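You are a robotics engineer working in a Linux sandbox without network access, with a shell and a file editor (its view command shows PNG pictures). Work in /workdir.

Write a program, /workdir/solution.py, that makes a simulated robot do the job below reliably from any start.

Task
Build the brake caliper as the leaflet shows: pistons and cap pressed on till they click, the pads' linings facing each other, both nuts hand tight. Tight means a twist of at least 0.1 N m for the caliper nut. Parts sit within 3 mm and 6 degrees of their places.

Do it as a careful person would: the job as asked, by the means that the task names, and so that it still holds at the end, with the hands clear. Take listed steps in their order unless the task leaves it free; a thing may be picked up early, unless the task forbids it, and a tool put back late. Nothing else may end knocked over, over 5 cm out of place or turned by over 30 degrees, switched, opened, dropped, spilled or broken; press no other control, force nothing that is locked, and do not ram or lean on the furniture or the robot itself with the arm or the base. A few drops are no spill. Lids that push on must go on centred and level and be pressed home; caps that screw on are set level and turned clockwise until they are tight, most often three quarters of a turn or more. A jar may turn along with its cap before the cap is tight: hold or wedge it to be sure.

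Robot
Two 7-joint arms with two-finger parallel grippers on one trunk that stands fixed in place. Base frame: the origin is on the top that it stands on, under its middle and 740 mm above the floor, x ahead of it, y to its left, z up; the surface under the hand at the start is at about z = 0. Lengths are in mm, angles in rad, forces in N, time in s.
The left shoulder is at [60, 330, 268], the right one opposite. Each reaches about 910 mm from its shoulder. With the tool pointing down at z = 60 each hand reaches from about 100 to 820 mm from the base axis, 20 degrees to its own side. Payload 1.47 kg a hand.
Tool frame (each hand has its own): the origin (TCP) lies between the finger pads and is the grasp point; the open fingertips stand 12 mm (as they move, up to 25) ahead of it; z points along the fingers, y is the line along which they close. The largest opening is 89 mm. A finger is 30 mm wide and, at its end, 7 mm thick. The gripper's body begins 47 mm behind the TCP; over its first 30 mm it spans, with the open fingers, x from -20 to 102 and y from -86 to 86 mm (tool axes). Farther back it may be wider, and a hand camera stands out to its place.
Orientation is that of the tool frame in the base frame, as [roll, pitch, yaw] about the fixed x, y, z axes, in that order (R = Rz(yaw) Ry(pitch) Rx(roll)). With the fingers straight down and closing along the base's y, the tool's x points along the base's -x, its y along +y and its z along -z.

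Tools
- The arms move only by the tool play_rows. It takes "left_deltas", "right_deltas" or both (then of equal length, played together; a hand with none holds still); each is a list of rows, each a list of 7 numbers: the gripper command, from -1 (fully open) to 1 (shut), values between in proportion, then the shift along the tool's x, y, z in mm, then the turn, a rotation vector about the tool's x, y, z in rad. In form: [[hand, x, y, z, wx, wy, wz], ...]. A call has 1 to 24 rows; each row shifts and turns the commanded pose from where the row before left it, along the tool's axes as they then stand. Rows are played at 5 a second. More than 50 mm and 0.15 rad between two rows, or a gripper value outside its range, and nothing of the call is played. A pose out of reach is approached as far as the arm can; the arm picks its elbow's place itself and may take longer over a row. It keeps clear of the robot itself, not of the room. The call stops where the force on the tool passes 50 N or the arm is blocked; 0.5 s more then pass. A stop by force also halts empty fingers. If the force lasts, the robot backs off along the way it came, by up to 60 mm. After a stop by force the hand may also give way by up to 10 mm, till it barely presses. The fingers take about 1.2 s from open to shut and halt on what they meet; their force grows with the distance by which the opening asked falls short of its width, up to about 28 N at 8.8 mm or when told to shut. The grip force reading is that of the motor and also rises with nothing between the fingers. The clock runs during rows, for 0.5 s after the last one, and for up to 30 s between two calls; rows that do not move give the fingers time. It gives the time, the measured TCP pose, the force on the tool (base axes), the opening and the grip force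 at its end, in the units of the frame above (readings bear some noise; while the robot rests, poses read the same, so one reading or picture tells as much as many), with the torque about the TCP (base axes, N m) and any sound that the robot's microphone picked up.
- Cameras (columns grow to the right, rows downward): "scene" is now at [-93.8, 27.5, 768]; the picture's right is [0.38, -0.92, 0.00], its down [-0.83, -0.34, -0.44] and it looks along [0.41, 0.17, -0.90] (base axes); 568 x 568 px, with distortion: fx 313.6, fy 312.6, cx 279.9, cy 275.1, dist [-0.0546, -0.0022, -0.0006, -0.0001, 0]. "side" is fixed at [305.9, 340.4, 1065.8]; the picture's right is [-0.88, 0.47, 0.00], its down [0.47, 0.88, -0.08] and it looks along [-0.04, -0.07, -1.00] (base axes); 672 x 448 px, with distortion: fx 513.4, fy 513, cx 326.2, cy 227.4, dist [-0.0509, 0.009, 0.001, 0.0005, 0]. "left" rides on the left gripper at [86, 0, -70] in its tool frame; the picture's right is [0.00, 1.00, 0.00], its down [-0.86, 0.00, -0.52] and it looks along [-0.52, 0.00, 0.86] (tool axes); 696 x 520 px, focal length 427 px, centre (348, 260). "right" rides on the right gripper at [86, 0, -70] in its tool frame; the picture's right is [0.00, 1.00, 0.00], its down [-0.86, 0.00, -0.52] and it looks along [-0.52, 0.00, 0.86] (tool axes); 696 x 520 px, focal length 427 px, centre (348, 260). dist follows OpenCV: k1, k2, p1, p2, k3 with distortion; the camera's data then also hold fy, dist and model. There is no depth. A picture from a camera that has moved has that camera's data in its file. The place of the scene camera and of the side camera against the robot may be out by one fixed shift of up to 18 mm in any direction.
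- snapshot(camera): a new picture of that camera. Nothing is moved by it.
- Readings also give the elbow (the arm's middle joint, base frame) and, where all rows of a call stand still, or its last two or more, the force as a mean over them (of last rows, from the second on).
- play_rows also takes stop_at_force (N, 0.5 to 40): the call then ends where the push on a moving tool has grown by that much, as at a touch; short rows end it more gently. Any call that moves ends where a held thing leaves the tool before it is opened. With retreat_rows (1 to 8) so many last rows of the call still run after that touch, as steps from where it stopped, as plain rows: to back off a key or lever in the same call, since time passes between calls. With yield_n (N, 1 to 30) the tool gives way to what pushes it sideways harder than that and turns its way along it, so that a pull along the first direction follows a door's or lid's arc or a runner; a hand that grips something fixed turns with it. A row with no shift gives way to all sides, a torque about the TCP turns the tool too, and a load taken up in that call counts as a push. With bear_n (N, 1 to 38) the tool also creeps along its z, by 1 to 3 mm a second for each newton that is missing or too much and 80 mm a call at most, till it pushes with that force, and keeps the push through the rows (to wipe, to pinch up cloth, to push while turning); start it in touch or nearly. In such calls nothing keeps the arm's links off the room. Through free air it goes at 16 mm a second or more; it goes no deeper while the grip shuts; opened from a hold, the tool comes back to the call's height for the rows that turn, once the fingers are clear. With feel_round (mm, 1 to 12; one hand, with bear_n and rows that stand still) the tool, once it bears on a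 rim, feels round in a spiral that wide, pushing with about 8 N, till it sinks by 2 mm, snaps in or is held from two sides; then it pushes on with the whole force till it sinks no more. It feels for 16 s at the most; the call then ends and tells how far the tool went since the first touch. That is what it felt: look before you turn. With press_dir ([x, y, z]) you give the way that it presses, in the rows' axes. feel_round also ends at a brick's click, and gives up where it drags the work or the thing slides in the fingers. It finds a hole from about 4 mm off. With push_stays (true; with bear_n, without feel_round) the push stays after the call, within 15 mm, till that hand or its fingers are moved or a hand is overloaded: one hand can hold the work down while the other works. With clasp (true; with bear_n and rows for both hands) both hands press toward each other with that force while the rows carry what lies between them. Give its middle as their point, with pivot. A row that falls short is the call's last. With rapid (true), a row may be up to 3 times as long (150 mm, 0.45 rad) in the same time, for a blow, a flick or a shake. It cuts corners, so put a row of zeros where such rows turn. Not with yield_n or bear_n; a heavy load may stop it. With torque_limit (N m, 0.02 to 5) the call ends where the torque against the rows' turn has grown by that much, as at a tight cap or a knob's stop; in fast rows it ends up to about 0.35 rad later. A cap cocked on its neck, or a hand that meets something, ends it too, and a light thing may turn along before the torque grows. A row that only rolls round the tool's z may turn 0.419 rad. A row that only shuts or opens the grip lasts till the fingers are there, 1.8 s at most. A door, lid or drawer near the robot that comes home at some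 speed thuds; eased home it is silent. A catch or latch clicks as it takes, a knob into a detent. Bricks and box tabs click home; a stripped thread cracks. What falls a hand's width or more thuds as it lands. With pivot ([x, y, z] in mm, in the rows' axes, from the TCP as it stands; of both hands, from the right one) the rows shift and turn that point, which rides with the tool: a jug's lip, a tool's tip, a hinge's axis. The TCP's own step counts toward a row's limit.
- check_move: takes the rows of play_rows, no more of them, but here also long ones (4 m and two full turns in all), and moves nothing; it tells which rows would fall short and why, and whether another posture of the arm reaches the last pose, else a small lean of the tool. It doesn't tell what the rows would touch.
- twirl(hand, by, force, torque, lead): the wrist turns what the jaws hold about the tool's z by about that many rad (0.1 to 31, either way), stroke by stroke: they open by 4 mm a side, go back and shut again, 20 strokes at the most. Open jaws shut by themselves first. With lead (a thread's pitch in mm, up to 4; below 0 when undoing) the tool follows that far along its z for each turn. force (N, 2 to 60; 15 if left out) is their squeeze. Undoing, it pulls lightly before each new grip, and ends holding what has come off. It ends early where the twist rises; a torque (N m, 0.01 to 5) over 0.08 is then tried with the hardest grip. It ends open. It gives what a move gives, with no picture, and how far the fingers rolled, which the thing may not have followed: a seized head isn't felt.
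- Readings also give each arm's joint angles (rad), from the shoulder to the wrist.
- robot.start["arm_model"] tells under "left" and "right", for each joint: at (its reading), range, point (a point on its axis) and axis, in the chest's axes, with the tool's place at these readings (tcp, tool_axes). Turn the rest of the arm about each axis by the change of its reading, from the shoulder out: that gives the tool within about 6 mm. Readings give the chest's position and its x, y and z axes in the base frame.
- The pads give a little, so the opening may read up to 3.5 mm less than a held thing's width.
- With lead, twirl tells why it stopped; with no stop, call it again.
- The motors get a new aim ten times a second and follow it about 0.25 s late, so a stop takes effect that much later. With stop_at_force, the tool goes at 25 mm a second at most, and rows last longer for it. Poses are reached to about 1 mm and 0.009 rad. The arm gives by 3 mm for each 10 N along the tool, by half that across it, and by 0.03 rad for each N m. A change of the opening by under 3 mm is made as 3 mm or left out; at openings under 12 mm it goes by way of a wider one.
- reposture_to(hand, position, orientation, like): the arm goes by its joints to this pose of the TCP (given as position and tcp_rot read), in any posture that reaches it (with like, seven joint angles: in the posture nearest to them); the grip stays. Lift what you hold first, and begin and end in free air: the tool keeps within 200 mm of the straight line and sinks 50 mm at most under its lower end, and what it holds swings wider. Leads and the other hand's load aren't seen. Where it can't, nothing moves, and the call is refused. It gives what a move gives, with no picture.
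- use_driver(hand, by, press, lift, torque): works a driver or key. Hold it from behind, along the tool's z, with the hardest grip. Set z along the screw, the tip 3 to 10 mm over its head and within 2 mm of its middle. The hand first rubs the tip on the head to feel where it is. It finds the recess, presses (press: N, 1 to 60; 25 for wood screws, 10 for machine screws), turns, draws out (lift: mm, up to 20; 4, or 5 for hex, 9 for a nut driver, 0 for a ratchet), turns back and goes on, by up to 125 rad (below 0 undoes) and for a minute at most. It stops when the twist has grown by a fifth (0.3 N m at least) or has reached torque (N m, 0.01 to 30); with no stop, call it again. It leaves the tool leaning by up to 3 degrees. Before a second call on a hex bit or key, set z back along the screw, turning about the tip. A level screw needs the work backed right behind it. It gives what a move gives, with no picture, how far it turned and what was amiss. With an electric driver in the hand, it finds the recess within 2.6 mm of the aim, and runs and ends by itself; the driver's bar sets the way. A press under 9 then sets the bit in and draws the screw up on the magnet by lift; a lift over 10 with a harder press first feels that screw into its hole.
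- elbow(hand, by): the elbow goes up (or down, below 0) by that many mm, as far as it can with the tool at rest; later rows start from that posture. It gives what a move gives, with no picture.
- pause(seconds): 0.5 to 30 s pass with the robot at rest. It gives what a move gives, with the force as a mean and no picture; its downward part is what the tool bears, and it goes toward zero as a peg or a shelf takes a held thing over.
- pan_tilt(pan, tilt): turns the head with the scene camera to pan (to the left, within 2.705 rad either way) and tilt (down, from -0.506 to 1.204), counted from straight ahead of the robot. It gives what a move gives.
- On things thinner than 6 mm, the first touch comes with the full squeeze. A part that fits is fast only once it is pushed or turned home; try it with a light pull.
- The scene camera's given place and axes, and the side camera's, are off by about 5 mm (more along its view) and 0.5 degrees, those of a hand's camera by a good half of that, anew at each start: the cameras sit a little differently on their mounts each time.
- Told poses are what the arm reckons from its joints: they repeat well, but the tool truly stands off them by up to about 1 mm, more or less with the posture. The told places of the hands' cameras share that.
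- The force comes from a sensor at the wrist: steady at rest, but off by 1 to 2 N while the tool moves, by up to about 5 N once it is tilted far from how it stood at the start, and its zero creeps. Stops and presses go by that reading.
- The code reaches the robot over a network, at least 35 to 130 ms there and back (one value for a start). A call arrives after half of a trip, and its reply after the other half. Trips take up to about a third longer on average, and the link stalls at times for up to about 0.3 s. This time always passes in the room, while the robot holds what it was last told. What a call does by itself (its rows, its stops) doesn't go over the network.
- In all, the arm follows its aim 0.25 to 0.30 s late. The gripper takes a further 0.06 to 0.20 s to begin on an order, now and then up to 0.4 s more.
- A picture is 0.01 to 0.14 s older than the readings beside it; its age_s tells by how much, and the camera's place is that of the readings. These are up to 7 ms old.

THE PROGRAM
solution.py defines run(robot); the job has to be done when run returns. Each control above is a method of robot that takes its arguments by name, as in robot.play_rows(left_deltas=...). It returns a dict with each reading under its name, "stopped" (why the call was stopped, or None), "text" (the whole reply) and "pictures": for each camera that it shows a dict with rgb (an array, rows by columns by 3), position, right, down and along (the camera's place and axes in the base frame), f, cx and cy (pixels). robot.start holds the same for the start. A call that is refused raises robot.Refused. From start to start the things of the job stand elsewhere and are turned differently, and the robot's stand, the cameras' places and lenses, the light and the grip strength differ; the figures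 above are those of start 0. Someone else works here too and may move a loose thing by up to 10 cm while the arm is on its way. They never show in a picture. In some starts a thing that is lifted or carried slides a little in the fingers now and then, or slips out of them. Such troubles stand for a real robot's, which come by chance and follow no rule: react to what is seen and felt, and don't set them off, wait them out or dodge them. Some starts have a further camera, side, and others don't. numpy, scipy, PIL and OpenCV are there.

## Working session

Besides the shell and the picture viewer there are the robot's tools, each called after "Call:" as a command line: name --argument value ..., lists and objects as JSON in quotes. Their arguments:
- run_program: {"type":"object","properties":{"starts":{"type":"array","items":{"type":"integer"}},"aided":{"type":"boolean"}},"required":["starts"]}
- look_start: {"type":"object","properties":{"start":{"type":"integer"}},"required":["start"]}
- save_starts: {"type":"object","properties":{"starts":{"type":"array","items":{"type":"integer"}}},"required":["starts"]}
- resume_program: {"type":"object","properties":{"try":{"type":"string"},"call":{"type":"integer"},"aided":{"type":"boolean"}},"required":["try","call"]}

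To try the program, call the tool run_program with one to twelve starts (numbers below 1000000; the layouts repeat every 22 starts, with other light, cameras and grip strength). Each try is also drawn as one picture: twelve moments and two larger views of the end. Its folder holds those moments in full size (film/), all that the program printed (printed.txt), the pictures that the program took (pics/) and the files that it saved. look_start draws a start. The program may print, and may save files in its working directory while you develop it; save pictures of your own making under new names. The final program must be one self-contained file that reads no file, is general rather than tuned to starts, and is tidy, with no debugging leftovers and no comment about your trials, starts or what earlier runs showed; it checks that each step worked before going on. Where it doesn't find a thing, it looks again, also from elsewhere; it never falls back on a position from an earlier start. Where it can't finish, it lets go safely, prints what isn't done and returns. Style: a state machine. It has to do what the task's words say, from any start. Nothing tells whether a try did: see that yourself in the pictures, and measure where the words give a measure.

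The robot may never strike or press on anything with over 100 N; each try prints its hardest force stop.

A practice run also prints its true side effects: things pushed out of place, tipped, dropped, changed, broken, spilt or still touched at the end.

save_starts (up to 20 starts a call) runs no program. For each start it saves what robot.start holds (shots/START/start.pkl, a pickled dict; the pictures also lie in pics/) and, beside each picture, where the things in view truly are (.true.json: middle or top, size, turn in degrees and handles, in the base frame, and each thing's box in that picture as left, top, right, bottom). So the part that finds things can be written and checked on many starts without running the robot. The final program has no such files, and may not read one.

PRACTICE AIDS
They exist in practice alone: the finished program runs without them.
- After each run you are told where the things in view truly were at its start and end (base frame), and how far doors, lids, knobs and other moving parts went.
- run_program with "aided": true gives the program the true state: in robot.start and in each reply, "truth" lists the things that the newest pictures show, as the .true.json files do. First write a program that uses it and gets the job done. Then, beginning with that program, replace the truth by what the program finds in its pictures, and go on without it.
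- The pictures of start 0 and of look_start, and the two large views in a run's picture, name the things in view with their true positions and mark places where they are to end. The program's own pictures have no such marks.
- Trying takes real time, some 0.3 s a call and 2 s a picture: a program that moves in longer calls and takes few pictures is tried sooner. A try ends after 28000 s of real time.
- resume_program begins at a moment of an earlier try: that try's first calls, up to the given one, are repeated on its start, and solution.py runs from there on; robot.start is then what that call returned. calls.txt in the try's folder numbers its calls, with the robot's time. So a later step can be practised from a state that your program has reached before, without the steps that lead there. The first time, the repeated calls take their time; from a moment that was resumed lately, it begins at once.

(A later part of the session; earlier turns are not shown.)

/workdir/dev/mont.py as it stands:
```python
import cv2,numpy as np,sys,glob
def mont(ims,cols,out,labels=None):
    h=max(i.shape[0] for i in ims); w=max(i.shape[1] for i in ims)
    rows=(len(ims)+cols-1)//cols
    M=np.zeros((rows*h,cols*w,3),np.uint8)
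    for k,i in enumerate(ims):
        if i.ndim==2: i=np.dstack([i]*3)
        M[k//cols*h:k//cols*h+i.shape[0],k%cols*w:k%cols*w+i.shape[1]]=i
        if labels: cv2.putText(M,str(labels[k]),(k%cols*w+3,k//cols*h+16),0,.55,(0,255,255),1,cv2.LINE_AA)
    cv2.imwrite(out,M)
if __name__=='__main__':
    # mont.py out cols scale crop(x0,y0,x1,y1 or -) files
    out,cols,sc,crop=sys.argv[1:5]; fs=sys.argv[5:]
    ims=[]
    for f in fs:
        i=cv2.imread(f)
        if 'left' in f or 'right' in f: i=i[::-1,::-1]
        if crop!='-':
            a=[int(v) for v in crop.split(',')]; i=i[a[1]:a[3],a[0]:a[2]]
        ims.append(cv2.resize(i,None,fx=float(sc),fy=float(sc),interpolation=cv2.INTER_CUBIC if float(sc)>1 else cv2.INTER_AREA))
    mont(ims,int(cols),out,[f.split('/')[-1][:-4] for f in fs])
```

```bash
cd /workdir/dev; cat src/j_plan.py
```

```text
# --------------------------------------------------------------------------- choosing views, grasps and places

@dataclass
class Grip:
    """Where the jaws take a part, and how far behind their tips that point lies.

    `faces` are the turns about its z at which it offers that width, `twins` those that leave it looking the same.
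    Where room is short the jaws may take it `spare` mm higher up, or `sideways` mm off their middle.
    With a `roll` about its x they come at it from its side.
    """

    point: tuple
    width: float
    inset: float
    faces: range
    twins: range
    spare: float = 0.0
    sideways: float = 11.0
    squeezed_to: float = 0.0
    roll: float = 0.0


ANY_TURN, HALF_TURN, NO_TURN = range(0, 360, 15), range(0, 360, 180), range(1)
GRIPS = {PISTON: Grip((0, 0, 16), 32, 6, ANY_TURN, ANY_TURN, spare=3),
         PIN: Grip((0, 0, 38), 6.8, 8, ANY_TURN, ANY_TURN),
         LOWER_PAD: Grip((0, -7.4, 2), 37, 2, HALF_TURN, NO_TURN, sideways=0),
         UPPER_PAD: Grip((0, -7.4, 7), 37, 5.5, HALF_TURN, NO_TURN, sideways=0),
         HALF: Grip((0, 0, 12), 56, 8, HALF_TURN, HALF_TURN, spare=7, sideways=0),
         NUT: Grip((0, 0, 7), 13, 4.8, range(0, 360, 60), ANY_TURN),
         CAP: Grip((0, 0, 8), 12.2, 5, ANY_TURN, ANY_TURN, squeezed_to=9.0)}
# These grips serve to move a part that lies awkwardly, not to seat it.
PAD_MAKESHIFTS = [Grip((0, -7.4, 4.4), 37, 3.6, HALF_TURN, NO_TURN), Grip((0, -7.4, 4.4), 76, 3.6, range(90, 360, 180), NO_TURN)]
MAKESHIFTS = {LOWER_PAD: PAD_MAKESHIFTS, UPPER_PAD: PAD_MAKESHIFTS,
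              PIN: [replace(GRIPS[PIN], point=(0, 0, z), inset=2.6) for z in (7, 22.5, 38)],
              HALF: [*(replace(GRIPS[HALF], point=(23 * side, 0, 11)) for side in SIDES),
                     *(Grip((26 * side, 0, 12), 24.5, 3, HALF_TURN, NO_TURN, sideways=0, roll=PI / 2) for side in SIDES)]}
MEETING_POINT = (310, 0, 230)
LEANS = np.radians((0, 10, -10, 20, -20, 30, -30, 45, -45))
HOVER = 50.0


@dataclass
class Plan:
    """How a part is taken: `grasp` is its pose in the tool frame.

    If it cannot go straight to its seat, `layover` is where it is set down, or where the other hand takes it by `relay`.
    """

    arm: Arm
    posture: np.ndarray
    grip: Grip
    grasp: np.ndarray
    opening: float
    layover: np.ndarray = None
    relay: "Plan" = None
    returns: int = 0


def cost_of(option):
    return option[0]


def lean_of(tool):
    return angle_between(tool[:3, 2], -Z)


def descent(tool, height=HOVER):
    return [shift(z=height) @ tool, tool]


def thrust(tool):
    return [tool @ shift(z=-2 * HOVER), tool]


def viewpoint(target, bearing, distance, lean):
    """The tool pose at which the hand camera looks at the target from that distance."""
    return shift(*target) @ turn(Z * bearing) @ turn(Y * lean) @ DOWN @ shift(*-apply(NOMINAL_MOUNT, distance * Z))


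def viewpoint_pair(arms, target, distance, variant=0):
    """An arm and two of its postures that show the target from different sides."""
    best = np.inf, None, None
    for farther, arm, lean in itertools.product((0, 50, 110), arms, (0.0, 0.3, 0.75)):
        if best[0] < 2.5 + farther / 25 + 3 * lean:
            continue
        for bearing in np.arange(8) * PI / 4 + 0.3 * variant:
            first, second = (viewpoint(target, bearing + side * 0.6, distance + farther, lean) for side in SIDES)
            posture, cost = arm.posture_for([first])
            if cost < best[0]:
                following, more = arm.posture_for([second], start=posture)
                cost += more + farther / 25 + 3 * lean + 2 * np.cos(bearing - 2.4 * variant) * (variant > 0)
                best = min(best, (cost, arm, [posture, following]), key=cost_of)
    if best[1] is None:
        raise Setback("no way to look at it")
    return best[1:]


def holds(part, grip):
    """Tool poses at which the jaws would hold the part as it lies: (penalty, pose, grip) triples."""
    pose = part.pose @ shift(*grip.point) @ turn(X * grip.roll)
    axis, flat = pose[:3, 2], part.kind in FLAT_PARTS
    across, stances = unit(np.cross(axis, Z)), []
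    if abs(axis[2]) > 0.6 or flat:
        stances += [(-axis * np.copysign(1, axis[2]), pose[:3, :3] @ turn(Z * angle)[:3, 1], raised)
                    for angle in np.radians(grip.faces) for raised in {0, grip.spare}]
    if abs(axis[2]) < 0.95 and not flat:
        stances += [(-Z, across * side, 0) for side in SIDES]
    if abs(axis[2]) < 0.3 and part.kind in (NUT, CAP):
        stances += [(-Z, np.cross(across, Z) * side, raised) for side in SIDES for raised in (0, 7)]
    skews, offsets = ((0, 20, -20), (11, 7.5, -7.5, -11)) if part.kind is NUT else ((0,), (grip.sideways, -grip.sideways))
    for (down, closing, raised), lean, skew in itertools.product(stances, LEANS, skews):
        jaws = frame(np.c_[np.cross(closing, down), closing, down], pose[:3, 3] - raised * down)
        jaws = jaws @ turn(Z * np.radians(skew)) @ turn(Y * lean)
        low_corner = np.clip(-40 * jaws[2, 0], -grip.sideways, grip.sideways)
        for offset in {low_corner, *offsets}:
            penalty = raised + 15 * (offset != low_corner) + 2 * abs(skew)
            yield penalty, jaws @ shift(-offset, 0, grip.inset - finger_length(grip.width)), grip


def all_holds(part):
    return [hold for grip in (GRIPS[part.kind], *MAKESHIFTS.get(part.kind, ())) for hold in holds(part, grip)]


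def fouls(part, tool, gap):
    """Whether the open hand would land on the part on its way down."""
    balls = placed_balls(tool[None, :3, :3], tool[:3, 3] + np.outer((0, 8, 18, 30), Z), np.vstack(hand_balls(gap)))
    return (part.distance(balls[..., :3]) - balls[..., 3]).min() < -1.5


def pinches_flange(part, grasp):
    x, y, z = np.abs(apply(grasp, part.shape.points)).T
    return part.kind is NUT and ((x < 14.6) & (y > 7.7) & (z < finger_length(GRIPS[NUT].width) - 1.3)).any()


def pickups(rig, part, options):
    """Those of the holds that an arm can take the part with: (cost, plan) pairs, the cheapest first."""
    found = []
    for penalty, hold, grip in options:
        for shallower, play in itertools.product((0, 0.3, 0.7, 1, 1.2) if part.kind is NUT else (0, 0.3, 0.7), (16, 8)):
            tool, opening = shift(z=shallower * grip.inset) @ hold, min(grip.width + play, WIDEST)
            if rig.room.admits(tool, (grip.width, opening), [part]) and not fouls(part, tool, opening):
                break
        else:
            continue
        may_wedge_out = abs(part.pose[2, 2]) < 0.6 and abs(part.pose[:3, 2] @ tool[:3, 1]) < 0.5
        for arm in rig.arms:
            posture, cost = arm.posture_for(descent(tool), opening + 1)
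            if posture is not None:
                cost += 16 / play + (60 if may_wedge_out else 6) * shallower + penalty / 10
                found.append((cost, Plan(arm, posture, grip, inverse(tool) @ part.pose, opening)))
    return sorted(found, key=cost_of)


def approach(arm, grasp, part, step, body, start=None):
    """How the arm best brings a part so held to its seat: the cost, the seat's twin, and the tool's way."""
    grip, best = GRIPS[part.kind], (np.inf, None, None)
    for angle in np.radians(grip.twins):
        seat = step.seat @ turn(Z * angle)
        tool = body.pose @ shift(z=step.let_go) @ seat @ inverse(grasp)
        way = descent(tool, step.entry - step.let_go + HOVER)
        if arm.room.admits(tool, (grip.width, grip.width + 10), [part]):
            outlook = abs(tool[:3, 0] @ body.pose[:3, 0]) * (part.kind is PIN)
            best = min(best, (arm.posture_for(way, grip.width + 10, start)[1] + outlook, seat, way), key=cost_of)
    return best


def direct_plan(rig, part, step, body):
    """A grasp with which one arm can take the part and also seat it; the more upright the hand, the better."""
    options, best = [], (np.inf, None)
    for penalty, tool, grip in holds(part, GRIPS[part.kind]):
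        lean = 5 * round(np.degrees(lean_of(step.seat @ inverse(part.pose) @ tool)) / 5)
        if lean <= step.most_lean and not pinches_flange(part, inverse(tool) @ part.pose):
            options.append((penalty + lean, tool, grip))
    for penalty, alike in itertools.groupby(sorted(options, key=cost_of), key=cost_of):
        if best[0] > 6 + penalty / 10:
            for cost, plan in pickups(rig, part, alike)[:8]:
                cost += approach(plan.arm, plan.grasp, part, step, body, plan.posture)[0]
                best = min(best, (cost, plan), key=cost_of)
    return best[1]


def upright_way(arms, point, gap, strokes):
    """An arm and its way down that puts the fingertips on the point, with room to roll by the first stroke that fits."""
    for stroke in strokes:
        options = []
        for arm, bearing in itertools.product(arms, np.arange(12) * PI / 6):
            tool = shift(*point) @ turn(Z * bearing) @ DOWN @ shift(z=-finger_length(gap))
            rolls = [tool @ turn(Z * stroke * share) for share in (0.25, 0.5, -0.25, -0.5) if stroke]
            options.append((arm.posture_for(descent(tool) + rolls, gap)[1], arm, descent(tool) + rolls))
        cost, arm, way = min(options, key=cost_of)
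        if cost < np.inf:
            return arm, way
    raise Setback("neither hand can stand upright there")


def free_spots(room, part):
    """Level, empty places where the part could be set down, the handiest first."""
    spots = []
    for place in itertools.product(range(180, 381, 20), range(-460, 500, 20)):
        ring = np.vstack([circle(part.shape.radius * size + more, place, 16) for size, more in ((0.4, 0), (1, 0), (1, 8), (1, 16))])
        floors = {room.floor(NUT, point) for point in ring[-16::2]}
        if len(floors) == 1 and room.clearance(np.c_[ring, np.tile((min(floors) + 5, 0), (len(ring), 1))], [part]) > 4.5:
            spots.append(np.array([*place, min(floors)]))
    spots.sort(key=lambda spot: norm(spot[:2] - (290, part.centre[1] / 3)))
    kept = []
    for spot in spots:
        if all(norm(spot - other) > 45 for other in [*kept, part.centre]):
            kept.append(spot)
    return kept[:12]


def place_for(plan, part, lying, spots):
    """A pose at one of the spots, tilted like `lying`, in which the arm can leave a part that it holds by the plan."""
    arm, gaps = plan.arm, (plan.grip.width, plan.opening)
    for spot in spots:
        places = [shift(*spot) @ turn(Z * bearing) @ resting(part.shape, frame(lying[:3, :3])) for bearing in np.arange(12) * PI / 6]
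        costs = [arm.posture_for(descent(tool), plan.opening, plan.posture)[1] if arm.room.admits(tool, gaps, [part]) else np.inf
                 for tool in places @ inverse(plan.grasp)]
        if min(costs) < np.inf:
            return places[np.argmin(costs)]
    return None


def hands_clash(*plans):
    """Whether two hands would touch as they take the same part, or let it go."""
    swept = []
    for plan in plans:
        tool = inverse(plan.grasp)
        balls = np.vstack([*hand_balls(plan.grip.width), *hand_balls(plan.opening)])
        swept.append(placed_balls(tool[None, :3, :3], apply(tool, np.outer((2, -15, -30), Z)), balls).reshape(-1, 4))
    return gap_between(*swept) < 10


def handover_plan(rig, part):
    """A grasp of a flat part that lies the wrong way up, and how the other hand takes it over and lays it down aright."""
    if part.kind not in FLAT_PARTS or part.pose[2, 2] > 0.2:
        return None
    upright, spots = Thing(part.kind, np.eye(4)), free_spots(rig.room, part)
    square = [(tool, grip) for penalty, tool, grip in all_holds(upright) if penalty == 0 and lean_of(tool) < 0.01]
    for (_, plan), (tool, grip) in itertools.product(pickups(rig, part, all_holds(part)), square):
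        giver, taker = plan.arm, plan.arm.other
        relay, best = Plan(taker, None, grip, inverse(tool), min(grip.width + 16, WIDEST)), np.inf
        for roll in [] if hands_clash(plan, relay) else np.arange(8) * PI / 4:
            offer = shift(*MEETING_POINT) @ turn(X * np.sign(giver.shoulder[1]) * PI / 2) @ turn(Z * roll)
            posture, cost = taker.posture_for(thrust(offer @ plan.grasp @ tool), relay.opening)
            cost += giver.posture_for(thrust(offer)[::-1], plan.opening, plan.posture)[1]
            if cost < best:
                best, plan.layover, relay.posture = cost, offer @ plan.grasp, posture
        if best < np.inf:
            relay.layover = place_for(relay, part, upright.pose, spots)
        if relay.layover is not None:
            return replace(plan, relay=relay)
    return None


def layover_plan(rig, part):
    """A grasp and a place on the table where the part can be left more upright, or at least within better reach."""
    spots, options = free_spots(rig.room, part), []
    good_enough = max((angle_between(part.pose[:3, 2], Z) - 0.8) * (part.kind not in FLAT_PARTS), 0.01)
    for cost, plan in pickups(rig, part, all_holds(part)):
        options.append((cost + 40, plan, part.pose))
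        for pitch in [aligning(plan.grasp[:3, 2], -Z), *(turn(Y * angle) for angle in np.radians(range(-75, 76, 5)))]:
            lying = resting(part.shape, frame((DOWN @ pitch @ plan.grasp)[:3, :3]))
            left_over = angle_between(lying[:3, 2], Z)
            tool = shift(-300) @ lying @ inverse(plan.grasp)
            steady = left_over > 1.3 or not pinches_flange(part, plan.grasp)
            if left_over < good_enough and steady and rig.room.admits(tool, (plan.grip.width, plan.opening), [part]):
                options.append((cost + 15 * left_over + 2 * lean_of(tool), plan, lying))
    for _, plan, lying in sorted(options, key=cost_of)[:60]:
        place = place_for(plan, part, lying, spots)
        if place is not None:
            return replace(plan, layover=place)
    raise Setback(f"no way to take the {part.kind.name}")
```

```bash
cd /workdir/dev; cat src/k_job.py
```

```text
# --------------------------------------------------------------------------- the job

@dataclass(eq=False)
class Step:
    """A part's seat in the body's frame; it engages `entry` mm above it, and is let go `let_go` mm above it."""

    kind: Kind
    seat: np.ndarray
    entry: float
    let_go: float
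    most_lean: float
    handled: Thing = None
    part: Thing = None
    lift: float = 0.0
    layovers: int = 0
    fast: bool = False
    done: bool = False


def leaflet_steps():
    return [*(Step(PISTON, shift(*bore, 38), 18, 11, 30) for bore in BORES),
            *(Step(PIN, shift(*hole, 38), 18, 0, 50) for hole in PIN_HOLES),
            Step(LOWER_PAD, shift(0, 2, 60), 23, 0, 20),
            Step(UPPER_PAD, shift(0, 2, 69), 9, 0, 20),
            Step(HALF, shift(z=TOWER_TOP), STUD_TOP - TOWER_TOP, 0, 20),
            *(Step(NUT, shift(*stud, TOWER_TOP + 22), 14, 8, 30) for stud in STUDS),
            Step(CAP, shift(z=TOWER_TOP + 28.5), 7.5, 3, 30)]


MOST_SETBACKS, MOST_LAYOVERS = 7, 6
THREAD_PITCH, HAND_TIGHT, MOST_ROLL, STROKES = 1.25, 0.2, 55, (2.4, 1.2, 0.5, 0)
PRESS_FORCES = (12, 22, 30, 38, 38, 38)


class Job:
    """The state machine: each state is a method that returns the next one."""

    def __init__(self, robot):
        self.rig = Rig(robot)
        self.room = self.rig.room
        self.mishaps = (Setback, robot.Refused)
        self.steps = leaflet_steps()
        self.scenery, self.duds = [], []
        self.body = self.part = self.plan = None
        self.setbacks = 0

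    def run(self):
        state = self.scan_room
        while state:
            try:
                state = state()
            except self.mishaps as mishap:
                state = self.retry(mishap, self.recover)

    def retry(self, reason, state=None):
        print("Setback:", reason)
        self.setbacks += 1
        return (state or self.choose) if self.setbacks <= MOST_SETBACKS + 2 else self.finish

    @property
    def step(self):
        return next((step for step in self.steps if not step.done), None)

    @property
    def fitted(self):
        return [step.part for step in self.steps if step.part]

    def wanted(self, kind):
        return sum(step.kind is kind and not step.part for step in self.steps)

    def loose(self, *kinds):
        return [thing for thing in self.room.all(*kinds) if thing not in self.fitted]

    @property
    def unsure(self):
        return [thing for thing in self.loose(*GRIPS) if thing.score <= SURE]

    def all_but(self, part):
        return [thing for thing in self.room.things if thing is not part]

    # ---- looking

    def views_of(self, target, distance, variant=0):
        arm, postures = viewpoint_pair(self.rig.arms, target, distance, self.setbacks + variant)
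        return [arm.look_from(posture) for posture in postures]

    def overviews(self):
        """Views of the whole table; after a setback they are taken from other places."""
        views = []
        for y in (-305, -80, 400, 160):
            arm = self.rig.arms[y < 0]
            for share in (1, 0.5, 0):
                ahead, aside, swivel = share * np.sin(np.array([1.1, 2.0, -2.0]) * self.setbacks) * (70, 50, 0.25)
                eye = shift(215 + abs(ahead), y + aside, 335) @ turn(Z * swivel) @ turn(Y * (0.36 + abs(ahead) / 335))
                posture, _ = arm.posture_for([eye @ DOWN @ shift(*-NOMINAL_MOUNT[:3, 3])])
                if posture is not None:
                    views.append(arm.look_from(posture))
                    break
        return views

    def merit(self, thing):
        """A thing's score, less for each time that nothing could be taken from its place."""
        return thing.score - 0.15 * sum(dud.kind is thing.kind and norm(dud.centre - thing.centre) < 8 for dud in self.duds)

    def urgency(self, part):
        """A part that lies on the body is taken first, then upright ones."""
        return self.merit(part) + (part.score > SURE) * (0.2 * part.pose[2, 2] + 0.2 + 0.4 * (part.centre[2] > DECK - 10))

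    def take_stock(self, views, kind, count, remembered=()):
        """Adds the likeliest things of a kind to the room, remembered ones if none is seen for sure."""
        chosen = [replace(thing, score=min(thing.score, SURE)) for thing in remembered]

        def consider(found):
            chosen[:] = distinct(sorted([*chosen, *found], key=self.merit, reverse=True))[:count]

        if kind is PIN:
            consider(pin for board in self.room.all(PAD_BOARD) for pin in pins_in_sockets(views, board))
        for ways in (kind.upright, kind.fallen):
            if ways and count and (kind is NUT or sum(self.merit(thing) > SURE for thing in chosen) < count):
                for view in views:
                    consider(recognised(view, kind, ways, self.room, self.room.things, places=count + 1 + 2 * self.setbacks))
        self.room.things += chosen
        return chosen

    def rummage(self, part):
        """Looks round the place where a part was last held: for any way that it can lie, and on top of other things too."""
        kind, views = part.kind, self.views_of(part.centre * [1, 1, 0], 300)
        known = [thing for thing in self.room.things if thing not in self.unsure]
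        tops = [(thing, thing.centre[2] + 4) for thing in known if thing.kind in (BODY, HALF) or thing in self.loose(*FLAT_PARTS)]
        perches = [(around(thing), top) for thing, top in [*tops, (self.body, TOWER_TOP + 2)] if norm((thing.centre - part.centre)[:2]) < 170]
        found = [thing for view, (area, level) in itertools.product(views, [(around(part, 150), 1), *perches])
                 for thing in recognised(view, kind, kind.upright + kind.fallen + kind.tumbled, self.room, known, area, 3, level)]
        self.room.things += sorted(found, key=self.merit)[-1:]

    def move_body(self, pose):
        self.body.pose = pose
        for step in self.steps:
            if step.part:
                step.part.pose = pose @ step.seat

    def refit_body(self, views, turns=(0,)):
        share = max(likeness(view, BODY_SHAPE, self.body.pose, self.fitted)[1] for view in views)
        if share < 0.25:
            return
        found = []
        for angle in turns:
            poses = [self.body.pose @ turn(Z * (angle + more)) for more in (0, 0.02, -0.02)]
            pose = search(views[0], BODY_SHAPE, poses, 6, self.fitted)[0][1]
            pose = fit(views, BODY_SHAPE, pose, [5, 5, 0.5, 0.003, 0.003, 0.05], others=self.fitted)
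            found.append(rated(views, BODY, pose, self.fitted))
        best = max(found, key=lambda thing: thing.score)
        if best.score < DOUBTFUL * np.sqrt(share):
            self.body.score = 0.0
            raise Setback("the body is not where it was")
        self.body.score = SURE
        self.move_body(best.pose)

    # ---- handling

    def release(self, arm, gap):
        arm.load = None
        arm.open_to(gap)
        arm.rise(HOVER)

    def put(self, place):
        arm, part = self.plan.arm, self.part
        arm.reach(descent(place @ inverse(self.plan.grasp)))
        arm.look()
        arm.glide(shift(z=22) @ place @ inverse(arm.grasp))
        arm.lower_load(place[2, 3], 1, arm.feel_round if part.kind is PIN else None)
        part.pose = place
        self.release(arm, self.plan.opening - 2)

    def poise(self, height, gap, strokes=(0,)):
        """Brings an upright hand over the seat; gives the arm and the pose with its fingertips so high above it."""
        def spot():
            return apply(self.body.pose @ self.step.seat, height * Z)

        planned = spot()
        arm, way = upright_way(self.rig.arms, planned, gap + 1, strokes)
        arm.open_to(gap)
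        arm.reach(way)
        self.refit_body([arm.look()])
        return arm, shift(*spot() - planned) @ way[1]

    # ---- states

    def scan_room(self):
        for arm in sorted(self.rig.arms, key=lambda arm: -arm.effort(arm.posture, arm.parked) * self.setbacks):
            arm.park()
        self.rig.call("pan_tilt", pan=0.15, tilt=1.1)
        picture = self.rig.robot.snapshot(camera="scene")["pictures"]["scene"]
        view = View(picture, frame(np.transpose([picture[key] for key in ("right", "down", "along")]), picture["position"]))
        rough = leaflet_in([view], shift(510, 150) @ LEAFLET.upright[0], (150, 400, 0.42), 12)
        self.scenery = [Thing(LEAFLET, leaflet_in([view], rough, (21, 27, 0.09), 3)), *cloth_in(view)]
        return self.survey

    def survey(self):
        views = self.overviews()
        known, self.room.things = copy(self.room), list(self.scenery)
        for leaflet in self.room.all(LEAFLET):
            leaflet.pose = leaflet_in(views, leaflet.pose, (30, 27, 0.03), 3)
        bodies = self.take_stock(views, CLOSED_BODY if any(part.kind is HALF for part in self.fitted) else BODY, 1, known.all(BODY))
        if not bodies or bodies[0].score < DOUBTFUL:
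            self.room.things = known.things
            raise Setback("the body is not to be seen")
        self.body = self.body or bodies[0]
        twins = [bodies[0].pose @ turn(Z * angle) for angle in (0, PI)]
        self.move_body(max(twins, key=lambda pose: pose[:3, 0] @ self.body.pose[:3, 0]))
        self.room.things[-1:] = [self.body, *self.fitted]
        for board in self.take_stock(views, PAD_BOARD, 1, known.all(PAD_BOARD)):
            if board.score > SURE:
                self.room.back, self.room.right = board.centre[0] + 405, min(board.centre[1] - 905, -480)
        self.take_stock(views, PARTS_BOARD, 1, known.all(PARTS_BOARD))
        for kind in (*FLAT_PARTS, PISTON, PIN, CAP, NUT):
            self.take_stock(views, kind, self.wanted(kind))
        return self.inspect_body

    def inspect_body(self):
        step, views = self.step, self.views_of(self.body.centre, 220)
        self.refit_body(views, (0,) if self.fitted else (0, PI))
        if self.setbacks and step.part is None:
            seat = self.body.pose @ step.seat
            if seen_in_seat(views, step.kind, seat, self.room.things).score > SURE:
                step.part = self.part = Thing(step.kind, seat)
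                self.room.things.append(step.part)
                return self.check
            if step.handled and sum(self.merit(thing) > SURE + 0.07 for thing in self.loose(step.kind)) < self.wanted(step.kind):
                self.rummage(step.handled)
        return self.choose

    def choose(self):
        step = self.step
        if step is None:
            return self.finish
        if step.part is None:
            return self.inspect
        return self.check if step.fast else {PISTON: self.press, CAP: self.press, NUT: self.screw}.get(step.kind, self.check)

    def inspect(self):
        kind = self.step.kind
        if not self.loose(kind):
            raise Setback(f"no {kind.name} is to be seen")
        self.part = part = max(self.loose(kind), key=self.urgency)
        self.duds.append(copy(part))
        for thing in self.unsure:
            if thing is not part and part.distance(thing.centre) < 5:
                self.room.things.remove(thing)
        views, others = self.views_of(part.centre, 160 + part.shape.radius / 2), self.all_but(part)
        found = seen_closely(views, part, self.room, others, self.step.handled is not None or self.setbacks > 1)
        weakest = min(rated([view], kind, found.pose, others).score for view in views)
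        if min(found.score, weakest + 0.1) < SURE - 0.015 * self.setbacks:
            raise Setback(f"the {kind.name} is not where it was")
        part.pose, part.score = found.pose, found.score
        if part.pose[2, 2] > 0.997 and kind not in (PIN, HALF):
            level = nudged(part.pose, np.r_[0, 0, 0, rotvec(aligning(part.pose[:3, 2], Z))])
            part.pose = fit(views, part.shape, level, [2, 2, 2, 1e-4, 1e-4, 0.1], FINE, others)
        return self.pick

    def pick(self):
        rig, part, others = self.rig, self.part, self.all_but(self.part)
        self.plan = plan = direct_plan(rig, part, self.step, self.body) or handover_plan(rig, part) or layover_plan(rig, part)
        arm, grip = plan.arm, plan.grip
        arm.open_to(plan.opening)
        arm.reach(descent(part.pose @ inverse(plan.grasp)))
        view = arm.look()
        pose = search(view, part.shape, [part.pose], 3, others)[0][1]
        pose = fit([view], part.shape, pose, [2, 2, 0.05, 1e-4, 1e-4, 0.02], FINE, others)
        if rated([view], part.kind, pose, others).score < DOUBTFUL:
            raise Setback(f"the {part.kind.name} is not where it was")
        part.pose = pose
        tool = pose @ inverse(plan.grasp)
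        arm.glide(shift(z=25) @ tool)
        deepest = shift(z=-1.5 * (abs(pose[2, 2]) < 0.6)) @ tool
        touched = arm.move(shift(z=4) @ tool, 2.5, stop_at_force=5) or arm.move(deepest, 1, stop_at_force=4)
        if arm.pose[2, 3] > tool[2, 3] + (1.5 if touched else 3):
            raise Setback(f"the fingers do not get down to the {part.kind.name}")
        arm.open_to(grip.squeezed_to)
        if abs(arm.gap - grip.width) > 5:
            raise Setback(f"the fingers missed the {part.kind.name}")
        self.duds.pop()
        self.step.handled = part
        arm.load, arm.grasp = part, plan.grasp.copy()
        arm.grasp[[0, 2], 3] = (inverse(arm.pose) @ pose)[[0, 2], 3]
        arm.rise(HOVER)
        return self.insert if plan.layover is None else self.hand_over if plan.relay else self.set_down

    def hand_over(self):
        plan, relay, part = self.plan, self.plan.relay, self.part
        giver, taker = plan.arm, relay.arm
        taker.open_to(relay.opening)
        giver.reach(thrust(plan.layover @ inverse(plan.grasp))[::-1])
        taker.travel(relay.posture)
        giver.look()
        standoff, tool = thrust(giver.pose @ giver.grasp @ inverse(relay.grasp))
        taker.glide(standoff)
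        if not taker.move(tool, 5, stop_at_force=5):
            taker.open_to(0)
        if abs(taker.gap - relay.grip.width) > 5:
            taker.open_to(relay.opening)
            taker.glide(standoff)
            raise Setback(f"the other hand missed the {part.kind.name}")
        self.plan, part.pose = relay, relay.layover
        giver.load, taker.load, taker.grasp = None, part, relay.grasp.copy()
        giver.open_to(plan.opening)
        giver.glide(thrust(giver.aim)[0])
        return self.set_down

    def set_down(self):
        self.put(self.plan.layover)
        self.step.layovers += 1
        return self.inspect if self.step.layovers <= MOST_LAYOVERS else self.finish

    def insert(self):
        arm, step, part = self.plan.arm, self.step, self.part
        _, seat, way = approach(arm, self.plan.grasp, part, step, self.body)
        if seat is None:
            raise Setback(f"the {part.kind.name} cannot be brought to its seat")
        arm.reach(way)
        # A piston would sink on till the fingertips strike the body, so it is not pushed; it drops the last bit.
        beyond, seek = (0, arm.tap_round) if part.kind is PISTON else (2.5, arm.feel_round)
        for _ in range(3):
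            for lift in (12, 4):
                self.refit_body([arm.look()])
                arm.glide(shift(z=step.entry + lift) @ self.body.pose @ seat @ inverse(arm.grasp))
            left = arm.lower_load((self.body.pose @ seat)[2, 3] + step.let_go, beyond, seek)
            if left < SEATED and (arm.pose @ arm.grasp)[2, 2] > 0.99:
                step.part, step.lift, part.pose = part, step.let_go, self.body.pose @ step.seat
                self.release(arm, self.plan.grip.width + 8)
                return self.choose
            arm.rise(step.entry + 20 - step.let_go - left)
        raise Setback(f"the {part.kind.name} does not go into its seat")

    def press(self):
        step = self.step
        arm, home = self.poise(step.kind.shape.corners[:, 2].max(), 0)
        arm.glide(shift(z=step.entry + 4) @ home)
        free_force = arm.read("force")
        if not arm.move(shift(z=-4) @ home, 1.5, stop_at_force=4) or arm.pose[2, 3] > home[2, 3] + 7:
            arm.rise(HOVER)
            return self.check
        for force in PRESS_FORCES:
            step.fast = "heard" in self.rig.reading or "heard" in arm.play(arm.still(6), bear_n=force)
            if step.fast:
                break
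            give = (arm.read("force") - free_force) * [GIVE, GIVE, 0] @ arm.pose[:3, :3]
            arm.play([[arm.command, *give, 0, 0, 0]], bear_n=force)
        arm.aim = arm.pose
        arm.rise(HOVER)
        return self.check

    def screw(self):
        step, grip = self.step, GRIPS[NUT]
        arm, home = self.poise(grip.point[2] - grip.inset, grip.width + 12, STROKES)
        arm.glide(shift(z=25) @ home)
        if not arm.move(shift(z=min(step.lift, step.let_go)) @ home, 3, stop_at_force=4):
            rolled, stop = 0, None
            while rolled < MOST_ROLL and not stop:
                reply = arm.call("twirl", hand=arm.name, by=12, force=20, torque=HAND_TIGHT, lead=THREAD_PITCH)
                rolled, stop = rolled + max(reply.get("fingers rolled", 0), 3), reply["stopped"]
            step.fast = "rose to the torque" in (stop or "")
        arm.aim = arm.pose
        self.release(arm, grip.width + 12)
        return self.check

    def check(self):
        step, part = self.step, self.step.part
        for variant in range(3):
            views = self.views_of(part.centre, 170, variant)
            self.refit_body(views)
            found = seen_in_seat(views, step.kind, part.pose, self.all_but(part))
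            if found.score > DOUBTFUL:
                break
        else:
            step.part, step.fast = None, False
            raise Setback(f"the {part.kind.name} is not in its seat")
        *aside, step.lift = found.centre - part.centre
        tilt = angle_between(found.pose[:3, 2], Z)
        if norm(np.array(aside)) > 3.5 or tilt > 0.14 or step.lift > step.let_go + 3:
            step.part, step.fast, part.pose, part.score = None, False, found.pose, 1.0
            return self.retry(f"the {part.kind.name} sits wrongly")
        if part.kind in (PISTON, NUT, CAP) and (step.lift > 2.5 or not step.fast):
            step.fast = False
            return self.retry(f"the {part.kind.name} is not fast")
        step.done, self.setbacks = True, 0
        for arm in self.rig.arms:
            arm.refused.clear()
        return self.choose

    def recover(self):
        for arm in self.rig.arms:
            arm.withdraw()
            if arm.load:
                spots = free_spots(self.room, arm.load)[self.plan.returns - 1:] if self.plan.returns else []
                self.plan.returns += 1
                elsewhere = place_for(self.plan, arm.load, arm.load.pose, spots)
                self.put(arm.load.pose if elsewhere is None else elsewhere)
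        return self.scan_room if self.setbacks <= MOST_SETBACKS else self.finish

    def finish(self):
        for action, arm in itertools.product((Arm.unload, Arm.withdraw, Arm.park), self.rig.arms):
            try:
                action(arm)
            except self.mishaps as mishap:
                print("Setback:", mishap)
        undone = [step.kind.name for step in self.steps if not step.done]
        print("Not done: " + ", ".join(undone) if undone else "The caliper is built.")


def run(robot):
    Job(robot).run()
```

```bash
cd /workdir/dev; cat t_drop.py; echo ------; cat t_drop2.py; echo ------; cat common.py; echo -----; cat dbg.py; echo ----; cat exp_drop.py
```

```text
import sys,re,os,time; os.environ['OMP_NUM_THREADS']=os.environ['OPENBLAS_NUM_THREADS']='1'
from common import *
from multiprocessing import Pool
def newjob(run,V):
    job=Job(type('R',(FakeRobot,),{'Refused':KeyError})(int(run.split('start')[1])%22))
    for a in job.rig.arms: job.rig.reading[a.name+'_joint angles']=a.parked
    v=scene_of(run); job.scenery=[Thing(LEAFLET,leaflet_in([v],leaflet_in([v],shift(510,150)@LEAFLET.upright[0],(150,400,.42),12),(21,27,.09),3)),*cloth_in(v)]
    job.overviews=lambda:[mkview(V[i]) for i in range(4)]; job.survey(); return job
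def planned(job):
    t=time.time(); p=job.part
    try: pl=direct_plan(job.rig,p,job.step,job.body) or handover_plan(job.rig,p) or layover_plan(job.rig,p)
    except Setback as e: return f'NOWAY {time.time()-t:.0f}s'
    job.plan=pl
    return f"{pl.arm.name} w{pl.grip.width} lean{np.degrees(lean_of(p.pose@inverse(pl.grasp))):.0f} "+('direct' if pl.layover is None else 'handover' if pl.relay else f'layover{tl(pl.layover)}')+f' {time.time()-t:.0f}s'
def tl(p): return round(np.degrees(angle_between(p[:3,2],Z)))
def one(run):
    V=load_views(run); out,T=pickle.load(open(run+'/drops.pkl','rb')); n0=int(re.search(r'OVERVIEWS (\d+)',open(run+'/log.txt').read())[1])
    job=newjob(run,V); views=[mkview(V[i]) for i in range(n0,n0+4)]; job.overviews=lambda:views; job.setbacks=1; job.survey(); base=job.room.things; steps=job.steps
    for n,t in out:
        kind={'pad pin':PIN,'outer caliper half':HALF,'brake piston':PISTON,'bleed nipple cap':CAP,'caliper nut':NUT,'brake pad':UPPER_PAD if t['tilt']>90 else LOWER_PAD}[t['name']]
        job.room.things=[copy(x) if x is not job.body else x for x in base]; job.steps=[s for s in steps if s.kind is kind]; job.duds=[]
        near=lambda:min(job.loose(kind),key=lambda x:norm(x.centre-t['centre'])-30*x.score)
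        s=f"{run[-3:]} {kind.name[-6:]} {t['centre']} {t['tilt']}: "; p=near()
        if norm(p.centre-t['centre'])>15 or p.score<SURE+.07:
            t0=time.time(); s+=f'({norm(p.centre-t["centre"]):.0f} {p.score:.2f}) '; job.rummage(views,kind); s+=f'rummage {time.time()-t0:.0f}s {job.room.things[-1].score:.2f} '; p=near()
        s+=f'off {norm(p.centre-t["centre"]):.0f} {p.score:.2f} '
        if norm(p.centre-t['centre'])<30:
            job.urgency=lambda x:x is p; job.views_of=lambda *a:[mkview(V[i]) for i in (n,n+1)]
            try: job.inspect(); s+=f'| insp {norm(p.centre-t["centre"]):.1f} tilt {tl(p.pose)} {p.score:.2f} | '+planned(job)
            except Setback as e: s+='INSPECT FAILS'
        print(s,flush=True)
if __name__=='__main__': Pool(2).map(one,[r for a in sys.argv[1:] for r in sorted(glob.glob(f'/workdir/runs/{a}*'))],1)
------
from t_drop import *
def two(a):
    run,ids,nstep,truth=a; run=rundir(run); V=load_views(run); job=newjob(run,V); job.move_body(body_of(V[ids[0]]).pose)
    for s in job.steps[:nstep]: s.part=Thing(s.kind,job.body.pose@s.seat,1); s.done=True
    job.overviews=lambda:[mkview(V[i]) for i in ids]; job.setbacks=1; t=time.time()
    import cProfile,pstats; pr=cProfile.Profile(); pr.enable(); job.survey(); job.views_of=lambda c,d:sorted(job.overviews(),key=lambda v:norm(v.project(c)-v.middle))[:2]; t=time.time(); job.rummage(Thing(job.step.kind,shift(*truth)@shift(-40,-50))); pr.disable()
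    print(run[-3:],f'{time.time()-t:.0f}s',[(x.centre.round().tolist(),tl(x.pose),round(x.score,2)) for x in job.loose(job.step.kind)],truth,flush=True)
    job.part=max(job.loose(job.step.kind),key=job.urgency); job.room.things=[x for x in job.room.things if x is job.part or x not in job.unsure]
    print(run[-3:],planned(job),flush=True)
    pickle.dump([(x.kind.name,x.pose) for x in job.room.things],open(f'/tmp/room{run[-3:]}.pkl','wb'))
if __name__=='__main__': Pool(2).map(two,[((31,309),range(44,48),4,(430,528,35)),((31,304),range(53,57),6,(364,-108,17)),((31,348),range(47,51),5,(263,88,11))],1)
------
import glob,os,sys,pickle
D=os.path.dirname(os.path.abspath(__file__)); sys.path.insert(0,D)
for _f in sorted(glob.glob(D+'/src/*.py')): exec(compile(open(_f).read(),_f,'exec'))
from mont import mont
np.set_printoptions(precision=2,suppress=True,linewidth=200)
def camT(c): return frame(Rotation.from_matrix(np.array([c['right'],c['down'],c['along']]).T).as_matrix(),c['position'])
def tcpT(o,h): return frame(Rotation.from_euler('xyz',o[h+'_tcp_rot']).as_matrix(),o[h+'_position'])
_a=np.arcsin(.517)
M0=frame(np.array([[0,1,0],[-np.cos(_a),0,-np.sin(_a)],[-np.sin(_a),0,np.cos(_a)]]).T,[86,0,-70])
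def overlay(view,items,size=400,pad=10,flip=True,gamma=1,oo=False,box=None):
    px=[drawn_edges(view,s,p,outline_only=oo)[1] for s,p in items]; al=np.vstack(px)
    lo,hi=(al.min(0)-pad,al.max(0)+pad) if box is None else (np.array(box[:2]),np.array(box[2:])); k=size/(hi-lo).max()
    A=np.float32([[k,0,-lo[0]*k],[0,k,-lo[1]*k]])
    im=cv2.warpAffine(np.ascontiguousarray(view.rgb[:,:,::-1]),A,tuple(np.ceil((hi-lo)*k).astype(int)),flags=cv2.INTER_CUBIC)
    if gamma!=1: im=(255*(im/255.)**gamma).astype(np.uint8)
    for i,p in enumerate(px):
        for q in (p-lo)*k: cv2.circle(im,tuple(np.round(q*16).astype(int)),10,[(0,255,0),(255,255,0),(255,0,255)][i%3],-1,cv2.LINE_AA,4)
    return np.ascontiguousarray(im[::-1,::-1]) if flip else im
import re as _re
def _parts():
    s=open(D+'/src/g_arm.py').read(); s=s[s.index('    def spare('):]; s=s[:s.index('\n\n')]
    s=s.replace('return np.min([','return np.array([').replace('], axis=0)',']).T').replace('def spare','def parts')
    exec('if 1:\n'+s,globals()); Arm.parts=parts
_parts()
class FakeRobot:
    def __init__(s,n): s.start=pickle.load(open(f'/workdir/shots/{n}/start.pkl','rb'))
def load_views(run):
    run=rundir(run); out=[]
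    with open(run+'/views.pkl','rb') as f:
        while True:
            try: out.append(pickle.load(f))
            except EOFError: return out
def mkview(d):
    v=View(dict(d,rgb=cv2.imdecode(d['png'],1)),d['pose']); v.d=d
    for finger in finger_corners(d['gap']): cv2.fillConvexPoly(v.blind,cv2.convexHull(v.project(apply(d['tool'],finger)).round().astype(np.int32)),1)
    return v
def show(run,ids,cols=3,scale=.6,crop=None,gamma=1,out='/workdir/v/a.png'):
    V=load_views(run); ims=[]
    for i in ids:
        im=cv2.imdecode(V[i]['png'],1)[::-1,::-1,::-1]
        if crop: im=im[crop[1]:crop[3],crop[0]:crop[2]]
        im=(255*(im/255.)**gamma).astype(np.uint8)
        ims.append(cv2.resize(im,None,fx=scale,fy=scale,interpolation=cv2.INTER_AREA if scale<1 else cv2.INTER_CUBIC))
    mont(ims,cols,out,list(ids))

def rundir(run):
    if isinstance(run,str): return run
    if isinstance(run,tuple): return f'/workdir/runs/{run[0]:03d}_start{run[1]}'
    return glob.glob(f'/workdir/runs/{int(run):03d}_*')[0]
KINDS={k.name:k for k in (BODY,HALF,LOWER_PAD,UPPER_PAD,PISTON,PIN,NUT,CAP,PAD_BOARD,PARTS_BOARD,LEAFLET)}
def things_of(d):
    return [Thing(KINDS[n],d['tool']@d['grasp'] if held else p) for n,p,held in d['things'] if n in KINDS]
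def held_of(d):
    return next((Thing(KINDS[n],d['tool']@d['grasp']) for n,p,held in d['things'] if held),None)
def body_of(d): return next(t for t in things_of(d) if t.kind is BODY)
import json
def scene_of(run,k=1):
    f=sorted(glob.glob(rundir(run)+'/pics/*scene.png'),key=lambda s:int(os.path.basename(s).split('_')[0]))[k]
    c=json.load(open(f[:-3]+'json')); c['rgb']=cv2.imread(f)[:,:,::-1].copy()
    return View(c,frame(np.transpose([c[k] for k in ('right','down','along')]),c['position']))
-----


# ---- development hooks
import pickle, time
_LOG = open('log.txt', 'w'); _RIG = []; _SHOTS = []
def log(*a):
    with np.printoptions(precision=2, suppress=True, linewidth=220):
        print(f"{_RIG[-1].reading['time_s']:.0f}" if _RIG else '', *[round(float(v), 2) if isinstance(v, (float, np.floating)) else v for v in a], file=_LOG, flush=True)
def P(pose): return np.r_[pose[:3, 3], np.degrees(rotvec(pose))]
def DP(a, b): return difference(a, b) * [1, 1, 1, 57.3, 57.3, 57.3]
_init = Rig.__init__
def _rig_init(self, robot):
    _init(self, robot); _RIG.append(self)
Rig.__init__ = _rig_init
_CALLS = open('trace.txt', 'w'); _call = Rig.call
def _rig_call(self, control, **k):
    r = _call(self, control, **k)
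    h = k.get('hand') or ('left' if 'left_deltas' in k else 'right')
    o = {a: b for a, b in k.items() if 'deltas' not in a and a not in ('like', 'orientation', 'hand', 'position')}
    print(r['time_s'], control, h, o, r[h + '_position'], 'F', r[h + '_force'], 'M', r[h + '_moment'], 'gap', r[h + '_finger_gap'], r[h + '_grip_force'], (r['stopped'] or '').split(';')[0].replace('the force on the tool changed by as much as was asked', 'TOUCH'), r[h + '_joint angles'] if 'block' in (r['stopped'] or '') else '',
          {a: b for a, b in r.items() if not a.startswith(('left', 'right', 'chest', 'head', 'stop')) and a not in ('text', 'pictures', 'truth', 'time_s', 'stopped')} or '', file=_CALLS, flush=True)
    return r
Rig.call = _rig_call
_look = Arm.look
def _arm_look(self):
    v = _look(self); v.number = len(_SHOTS); _SHOTS.append(1)
    with open('views.pkl', 'ab') as f:
        pickle.dump(dict(png=cv2.imencode('.png', v.rgb)[1], f=v.focal[0], cx=v.middle[0] + .5, cy=v.middle[1] + .5, pose=v.pose, tool=self.pose, gap=self.gap, arm=self.name, t=self.rig.reading['time_s'],
                         things=[(getattr(getattr(t, 'kind', None), 'name', '?'), t.pose, t is self.load) for t in self.room.things], grasp=self.grasp), f)
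    print(f'v{v.number}', end=' ', file=_LOG)
    return v
Arm.look = _arm_look
import traceback
_TN = {'piston': 'brake piston', 'pin': 'pad pin', 'pad with its lining up': 'brake pad', 'pad with its lining down': 'brake pad', 'outer half': 'outer caliper half', 'nut': 'caliper nut', 'cap': 'bleed nipple cap'}
def truth(job):
    T = job.rig.reading.get('truth') or []
    b = [t for t in T if t['name'] == 'caliper body']
    if not b or not job.part: return
    B = shift(*b[0]['centre'][:2]) @ turn(Z * np.radians(b[0]['yaw']))
    log('   TRUE body', b[0]['centre'][:2], b[0]['yaw'], *[(apply(inverse(B), t['centre']).round(1).tolist(), t['tilt']) for t in T if t['name'] == _TN[job.part.kind.name] and norm(apply(inverse(B), t['centre'])[:2]) < 75])
def _wrap(cls, name, after, before=lambda *a: None):
    f = getattr(cls, name) if cls else globals()[name]
    def g(*a, **k):
        pre = before(*a); t = time.process_time()
        try: r = f(*a, **k)
        except Exception as e:
            log('!!', name, repr(e)); raise
        after(r, pre, time.process_time() - t, *a); return r
    g.__name__ = name
    if cls: setattr(cls, name, g)
    else: globals()[name] = g
def _state(r, p, t, j, n):
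    x = ()
    if n == 'inspect': x = (j.part.centre, 'tilt', np.degrees(np.arccos(min(1, j.part.pose[2, 2]))), 'score', j.part.score)
    if n == 'pick': x = (j.plan.arm.name, P(j.plan.grasp)[:3], 'lean', np.degrees(lean_of(j.plan.arm.pose)), 'gap', j.plan.arm.gap, j.plan.arm.read('grip_force'), 'q6', j.plan.arm.posture[5], '' if j.plan.layover is None else ('LAYOVER', j.plan.layover[:3, 3], np.degrees(np.arccos(min(1, j.plan.layover[2, 2]))).round()))
    if n == 'survey': x = [f"{t.kind.name[-6:]}{t.centre.round().astype(int).tolist()}{t.score:.2f}" for t in j.room.things]
    if n in ('press', 'screw'): x = (j.step.fast,)
    if n == 'insert': x = ('q6', j.plan.arm.posture[5])
    log('==', n, p, f'cpu{t:.0f}', *x)
    if n == 'check': truth(j)
if 'Job' in globals():
    for _n in ('survey', 'inspect', 'pick', 'hand_over', 'set_down', 'insert', 'press', 'screw', 'check', 'recover', 'finish'):
        _wrap(Job, _n, lambda r, p, t, j, n=_n: _state(r, p, t, j, n), lambda j: j.step.kind.name[-9:] if j.step else '')
    _wrap(Job, 'refit_body', lambda r, p, t, j, v, *a: log('   body', DP(j.body.pose, p), 'z', j.body.pose[2, 3], rated(v, BODY, j.body.pose, j.fitted).score, rated(v, BODY, j.body.pose @ turn(PI * Z), j.fitted).score if a else ''), lambda j, *a: j.body.pose.copy())
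    _wrap(Job, 'release', lambda *a: None, lambda j, arm, play: arm.load and log('   release', DP(arm.pose @ arm.grasp, j.part.pose), 'F', arm.read('force')))
    _wrap(None, 'grasp_seen', lambda r, p, t, v, s, g, o: log('   grasp', DP(r, g), likeness(v, s, r, o)[0], 'SLID' if norm(DP(r, g) * [1, 1, 1, .3, .3, .3]) > 2 else ''))
    _wrap(None, 'pinned_down', lambda r, p, t, v, k, poses, *a: log('   pinned', k.name[-9:], r.centre - apply(poses[0][1], k.shape.centre), 'tilt', np.degrees(angle_between(r.pose[:3, 2], poses[0][1][:3, 2])), r.score))
    _wrap(Arm, 'level_route_to', lambda r, p, t, *a: r or log('   NOT LEVEL', t))
    _wrap(Job, 'rummage', lambda r, p, t, j, *a: log('   rummage cpu', t, j.room.things[-1].centre, j.room.things[-1].pose[2, 2], j.room.things[-1].score))
    _pd = pinned_down
    def pinned_down(views, kind, poses, others=()): return _pd(views, kind, list(poses), others)
----


# ---- practice: let parts fall on the way and record how they come to rest
def drop_on_way(job, rng, tilt=0.3):
    arm, step, part = job.plan.arm, job.step, job.part
    _, seat, way = approach(arm, job.plan.grasp, part, step, job.body)
    if seat is None:
        way = descent(job.plan.layover @ inverse(job.plan.grasp))
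    goal, _ = arm.posture_for(way, arm.gap)
    route = arm.level_route_to(goal) or arm.route_to(goal)
    k = rng.integers(len(route))
    for q in route[:k]: arm.swing(q)
    arm.move(arm.pose @ turn(Y * rng.uniform(-tilt, tilt)) @ turn(X * rng.uniform(-tilt, tilt) / 2), 10)
    to = arm.aim.copy(); d = arm.tool(route[k])[:3, 3] - to[:3, 3]; to[:3, 3] += d * min(1, 75 / norm(d))
    rows = arm.rows_to(to, 20)
    arm.load = None; arm.command = 1 - 2 * (GRIPS[part.kind].width + 10) / WIDEST
    for r in rows: r[0] = arm.command
    log('DROP', part.kind.name, k, len(route), arm.pose[:3, 3])
    arm.play(rows); arm.aim = arm.pose; arm.withdraw()

def run(robot):
    job = Job(robot); rng = np.random.default_rng(int(abs(robot.start['pictures']['left']['f']) * 1000))
    job.scan_room(); job.survey(); job.inspect_body()
    steps = job.steps
    for i in (6, 4, 5, 0, 2, 7, 9):
        job.steps = [steps[i]]
        try:
            job.inspect(); job.pick(); drop_on_way(job, rng)
            job.room.things.remove(job.part)
        except job.mishaps as e:
            for arm in job.rig.arms:
                arm.load = None; arm.withdraw()
    job.steps = steps
    log('OVERVIEWS', len(_SHOTS)); T = {}
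    _l = Arm.look
    def look(self):
        v = _l(self)
        for t in self.rig.call('pause', seconds=0.5).get('truth') or []: T[t['name'], tuple(t['centre'])] = t
        return v
    Arm.look = look
    job.setbacks = 1; job.overviews()
    out = []
    for t in list(T.values()):
        if t['name'] in _TN.values() and all(norm(x.centre - t['centre']) > 6 for x in job.room.things):
            try:
                n = len(_SHOTS); job.views_of(np.array(t['centre']), 190); out.append((n, t))
                print(t['name'][-6:], t['centre'], t['tilt'])
            except job.mishaps as e: pass
    pickle.dump((out, T), open('drops.pkl', 'wb'))
```

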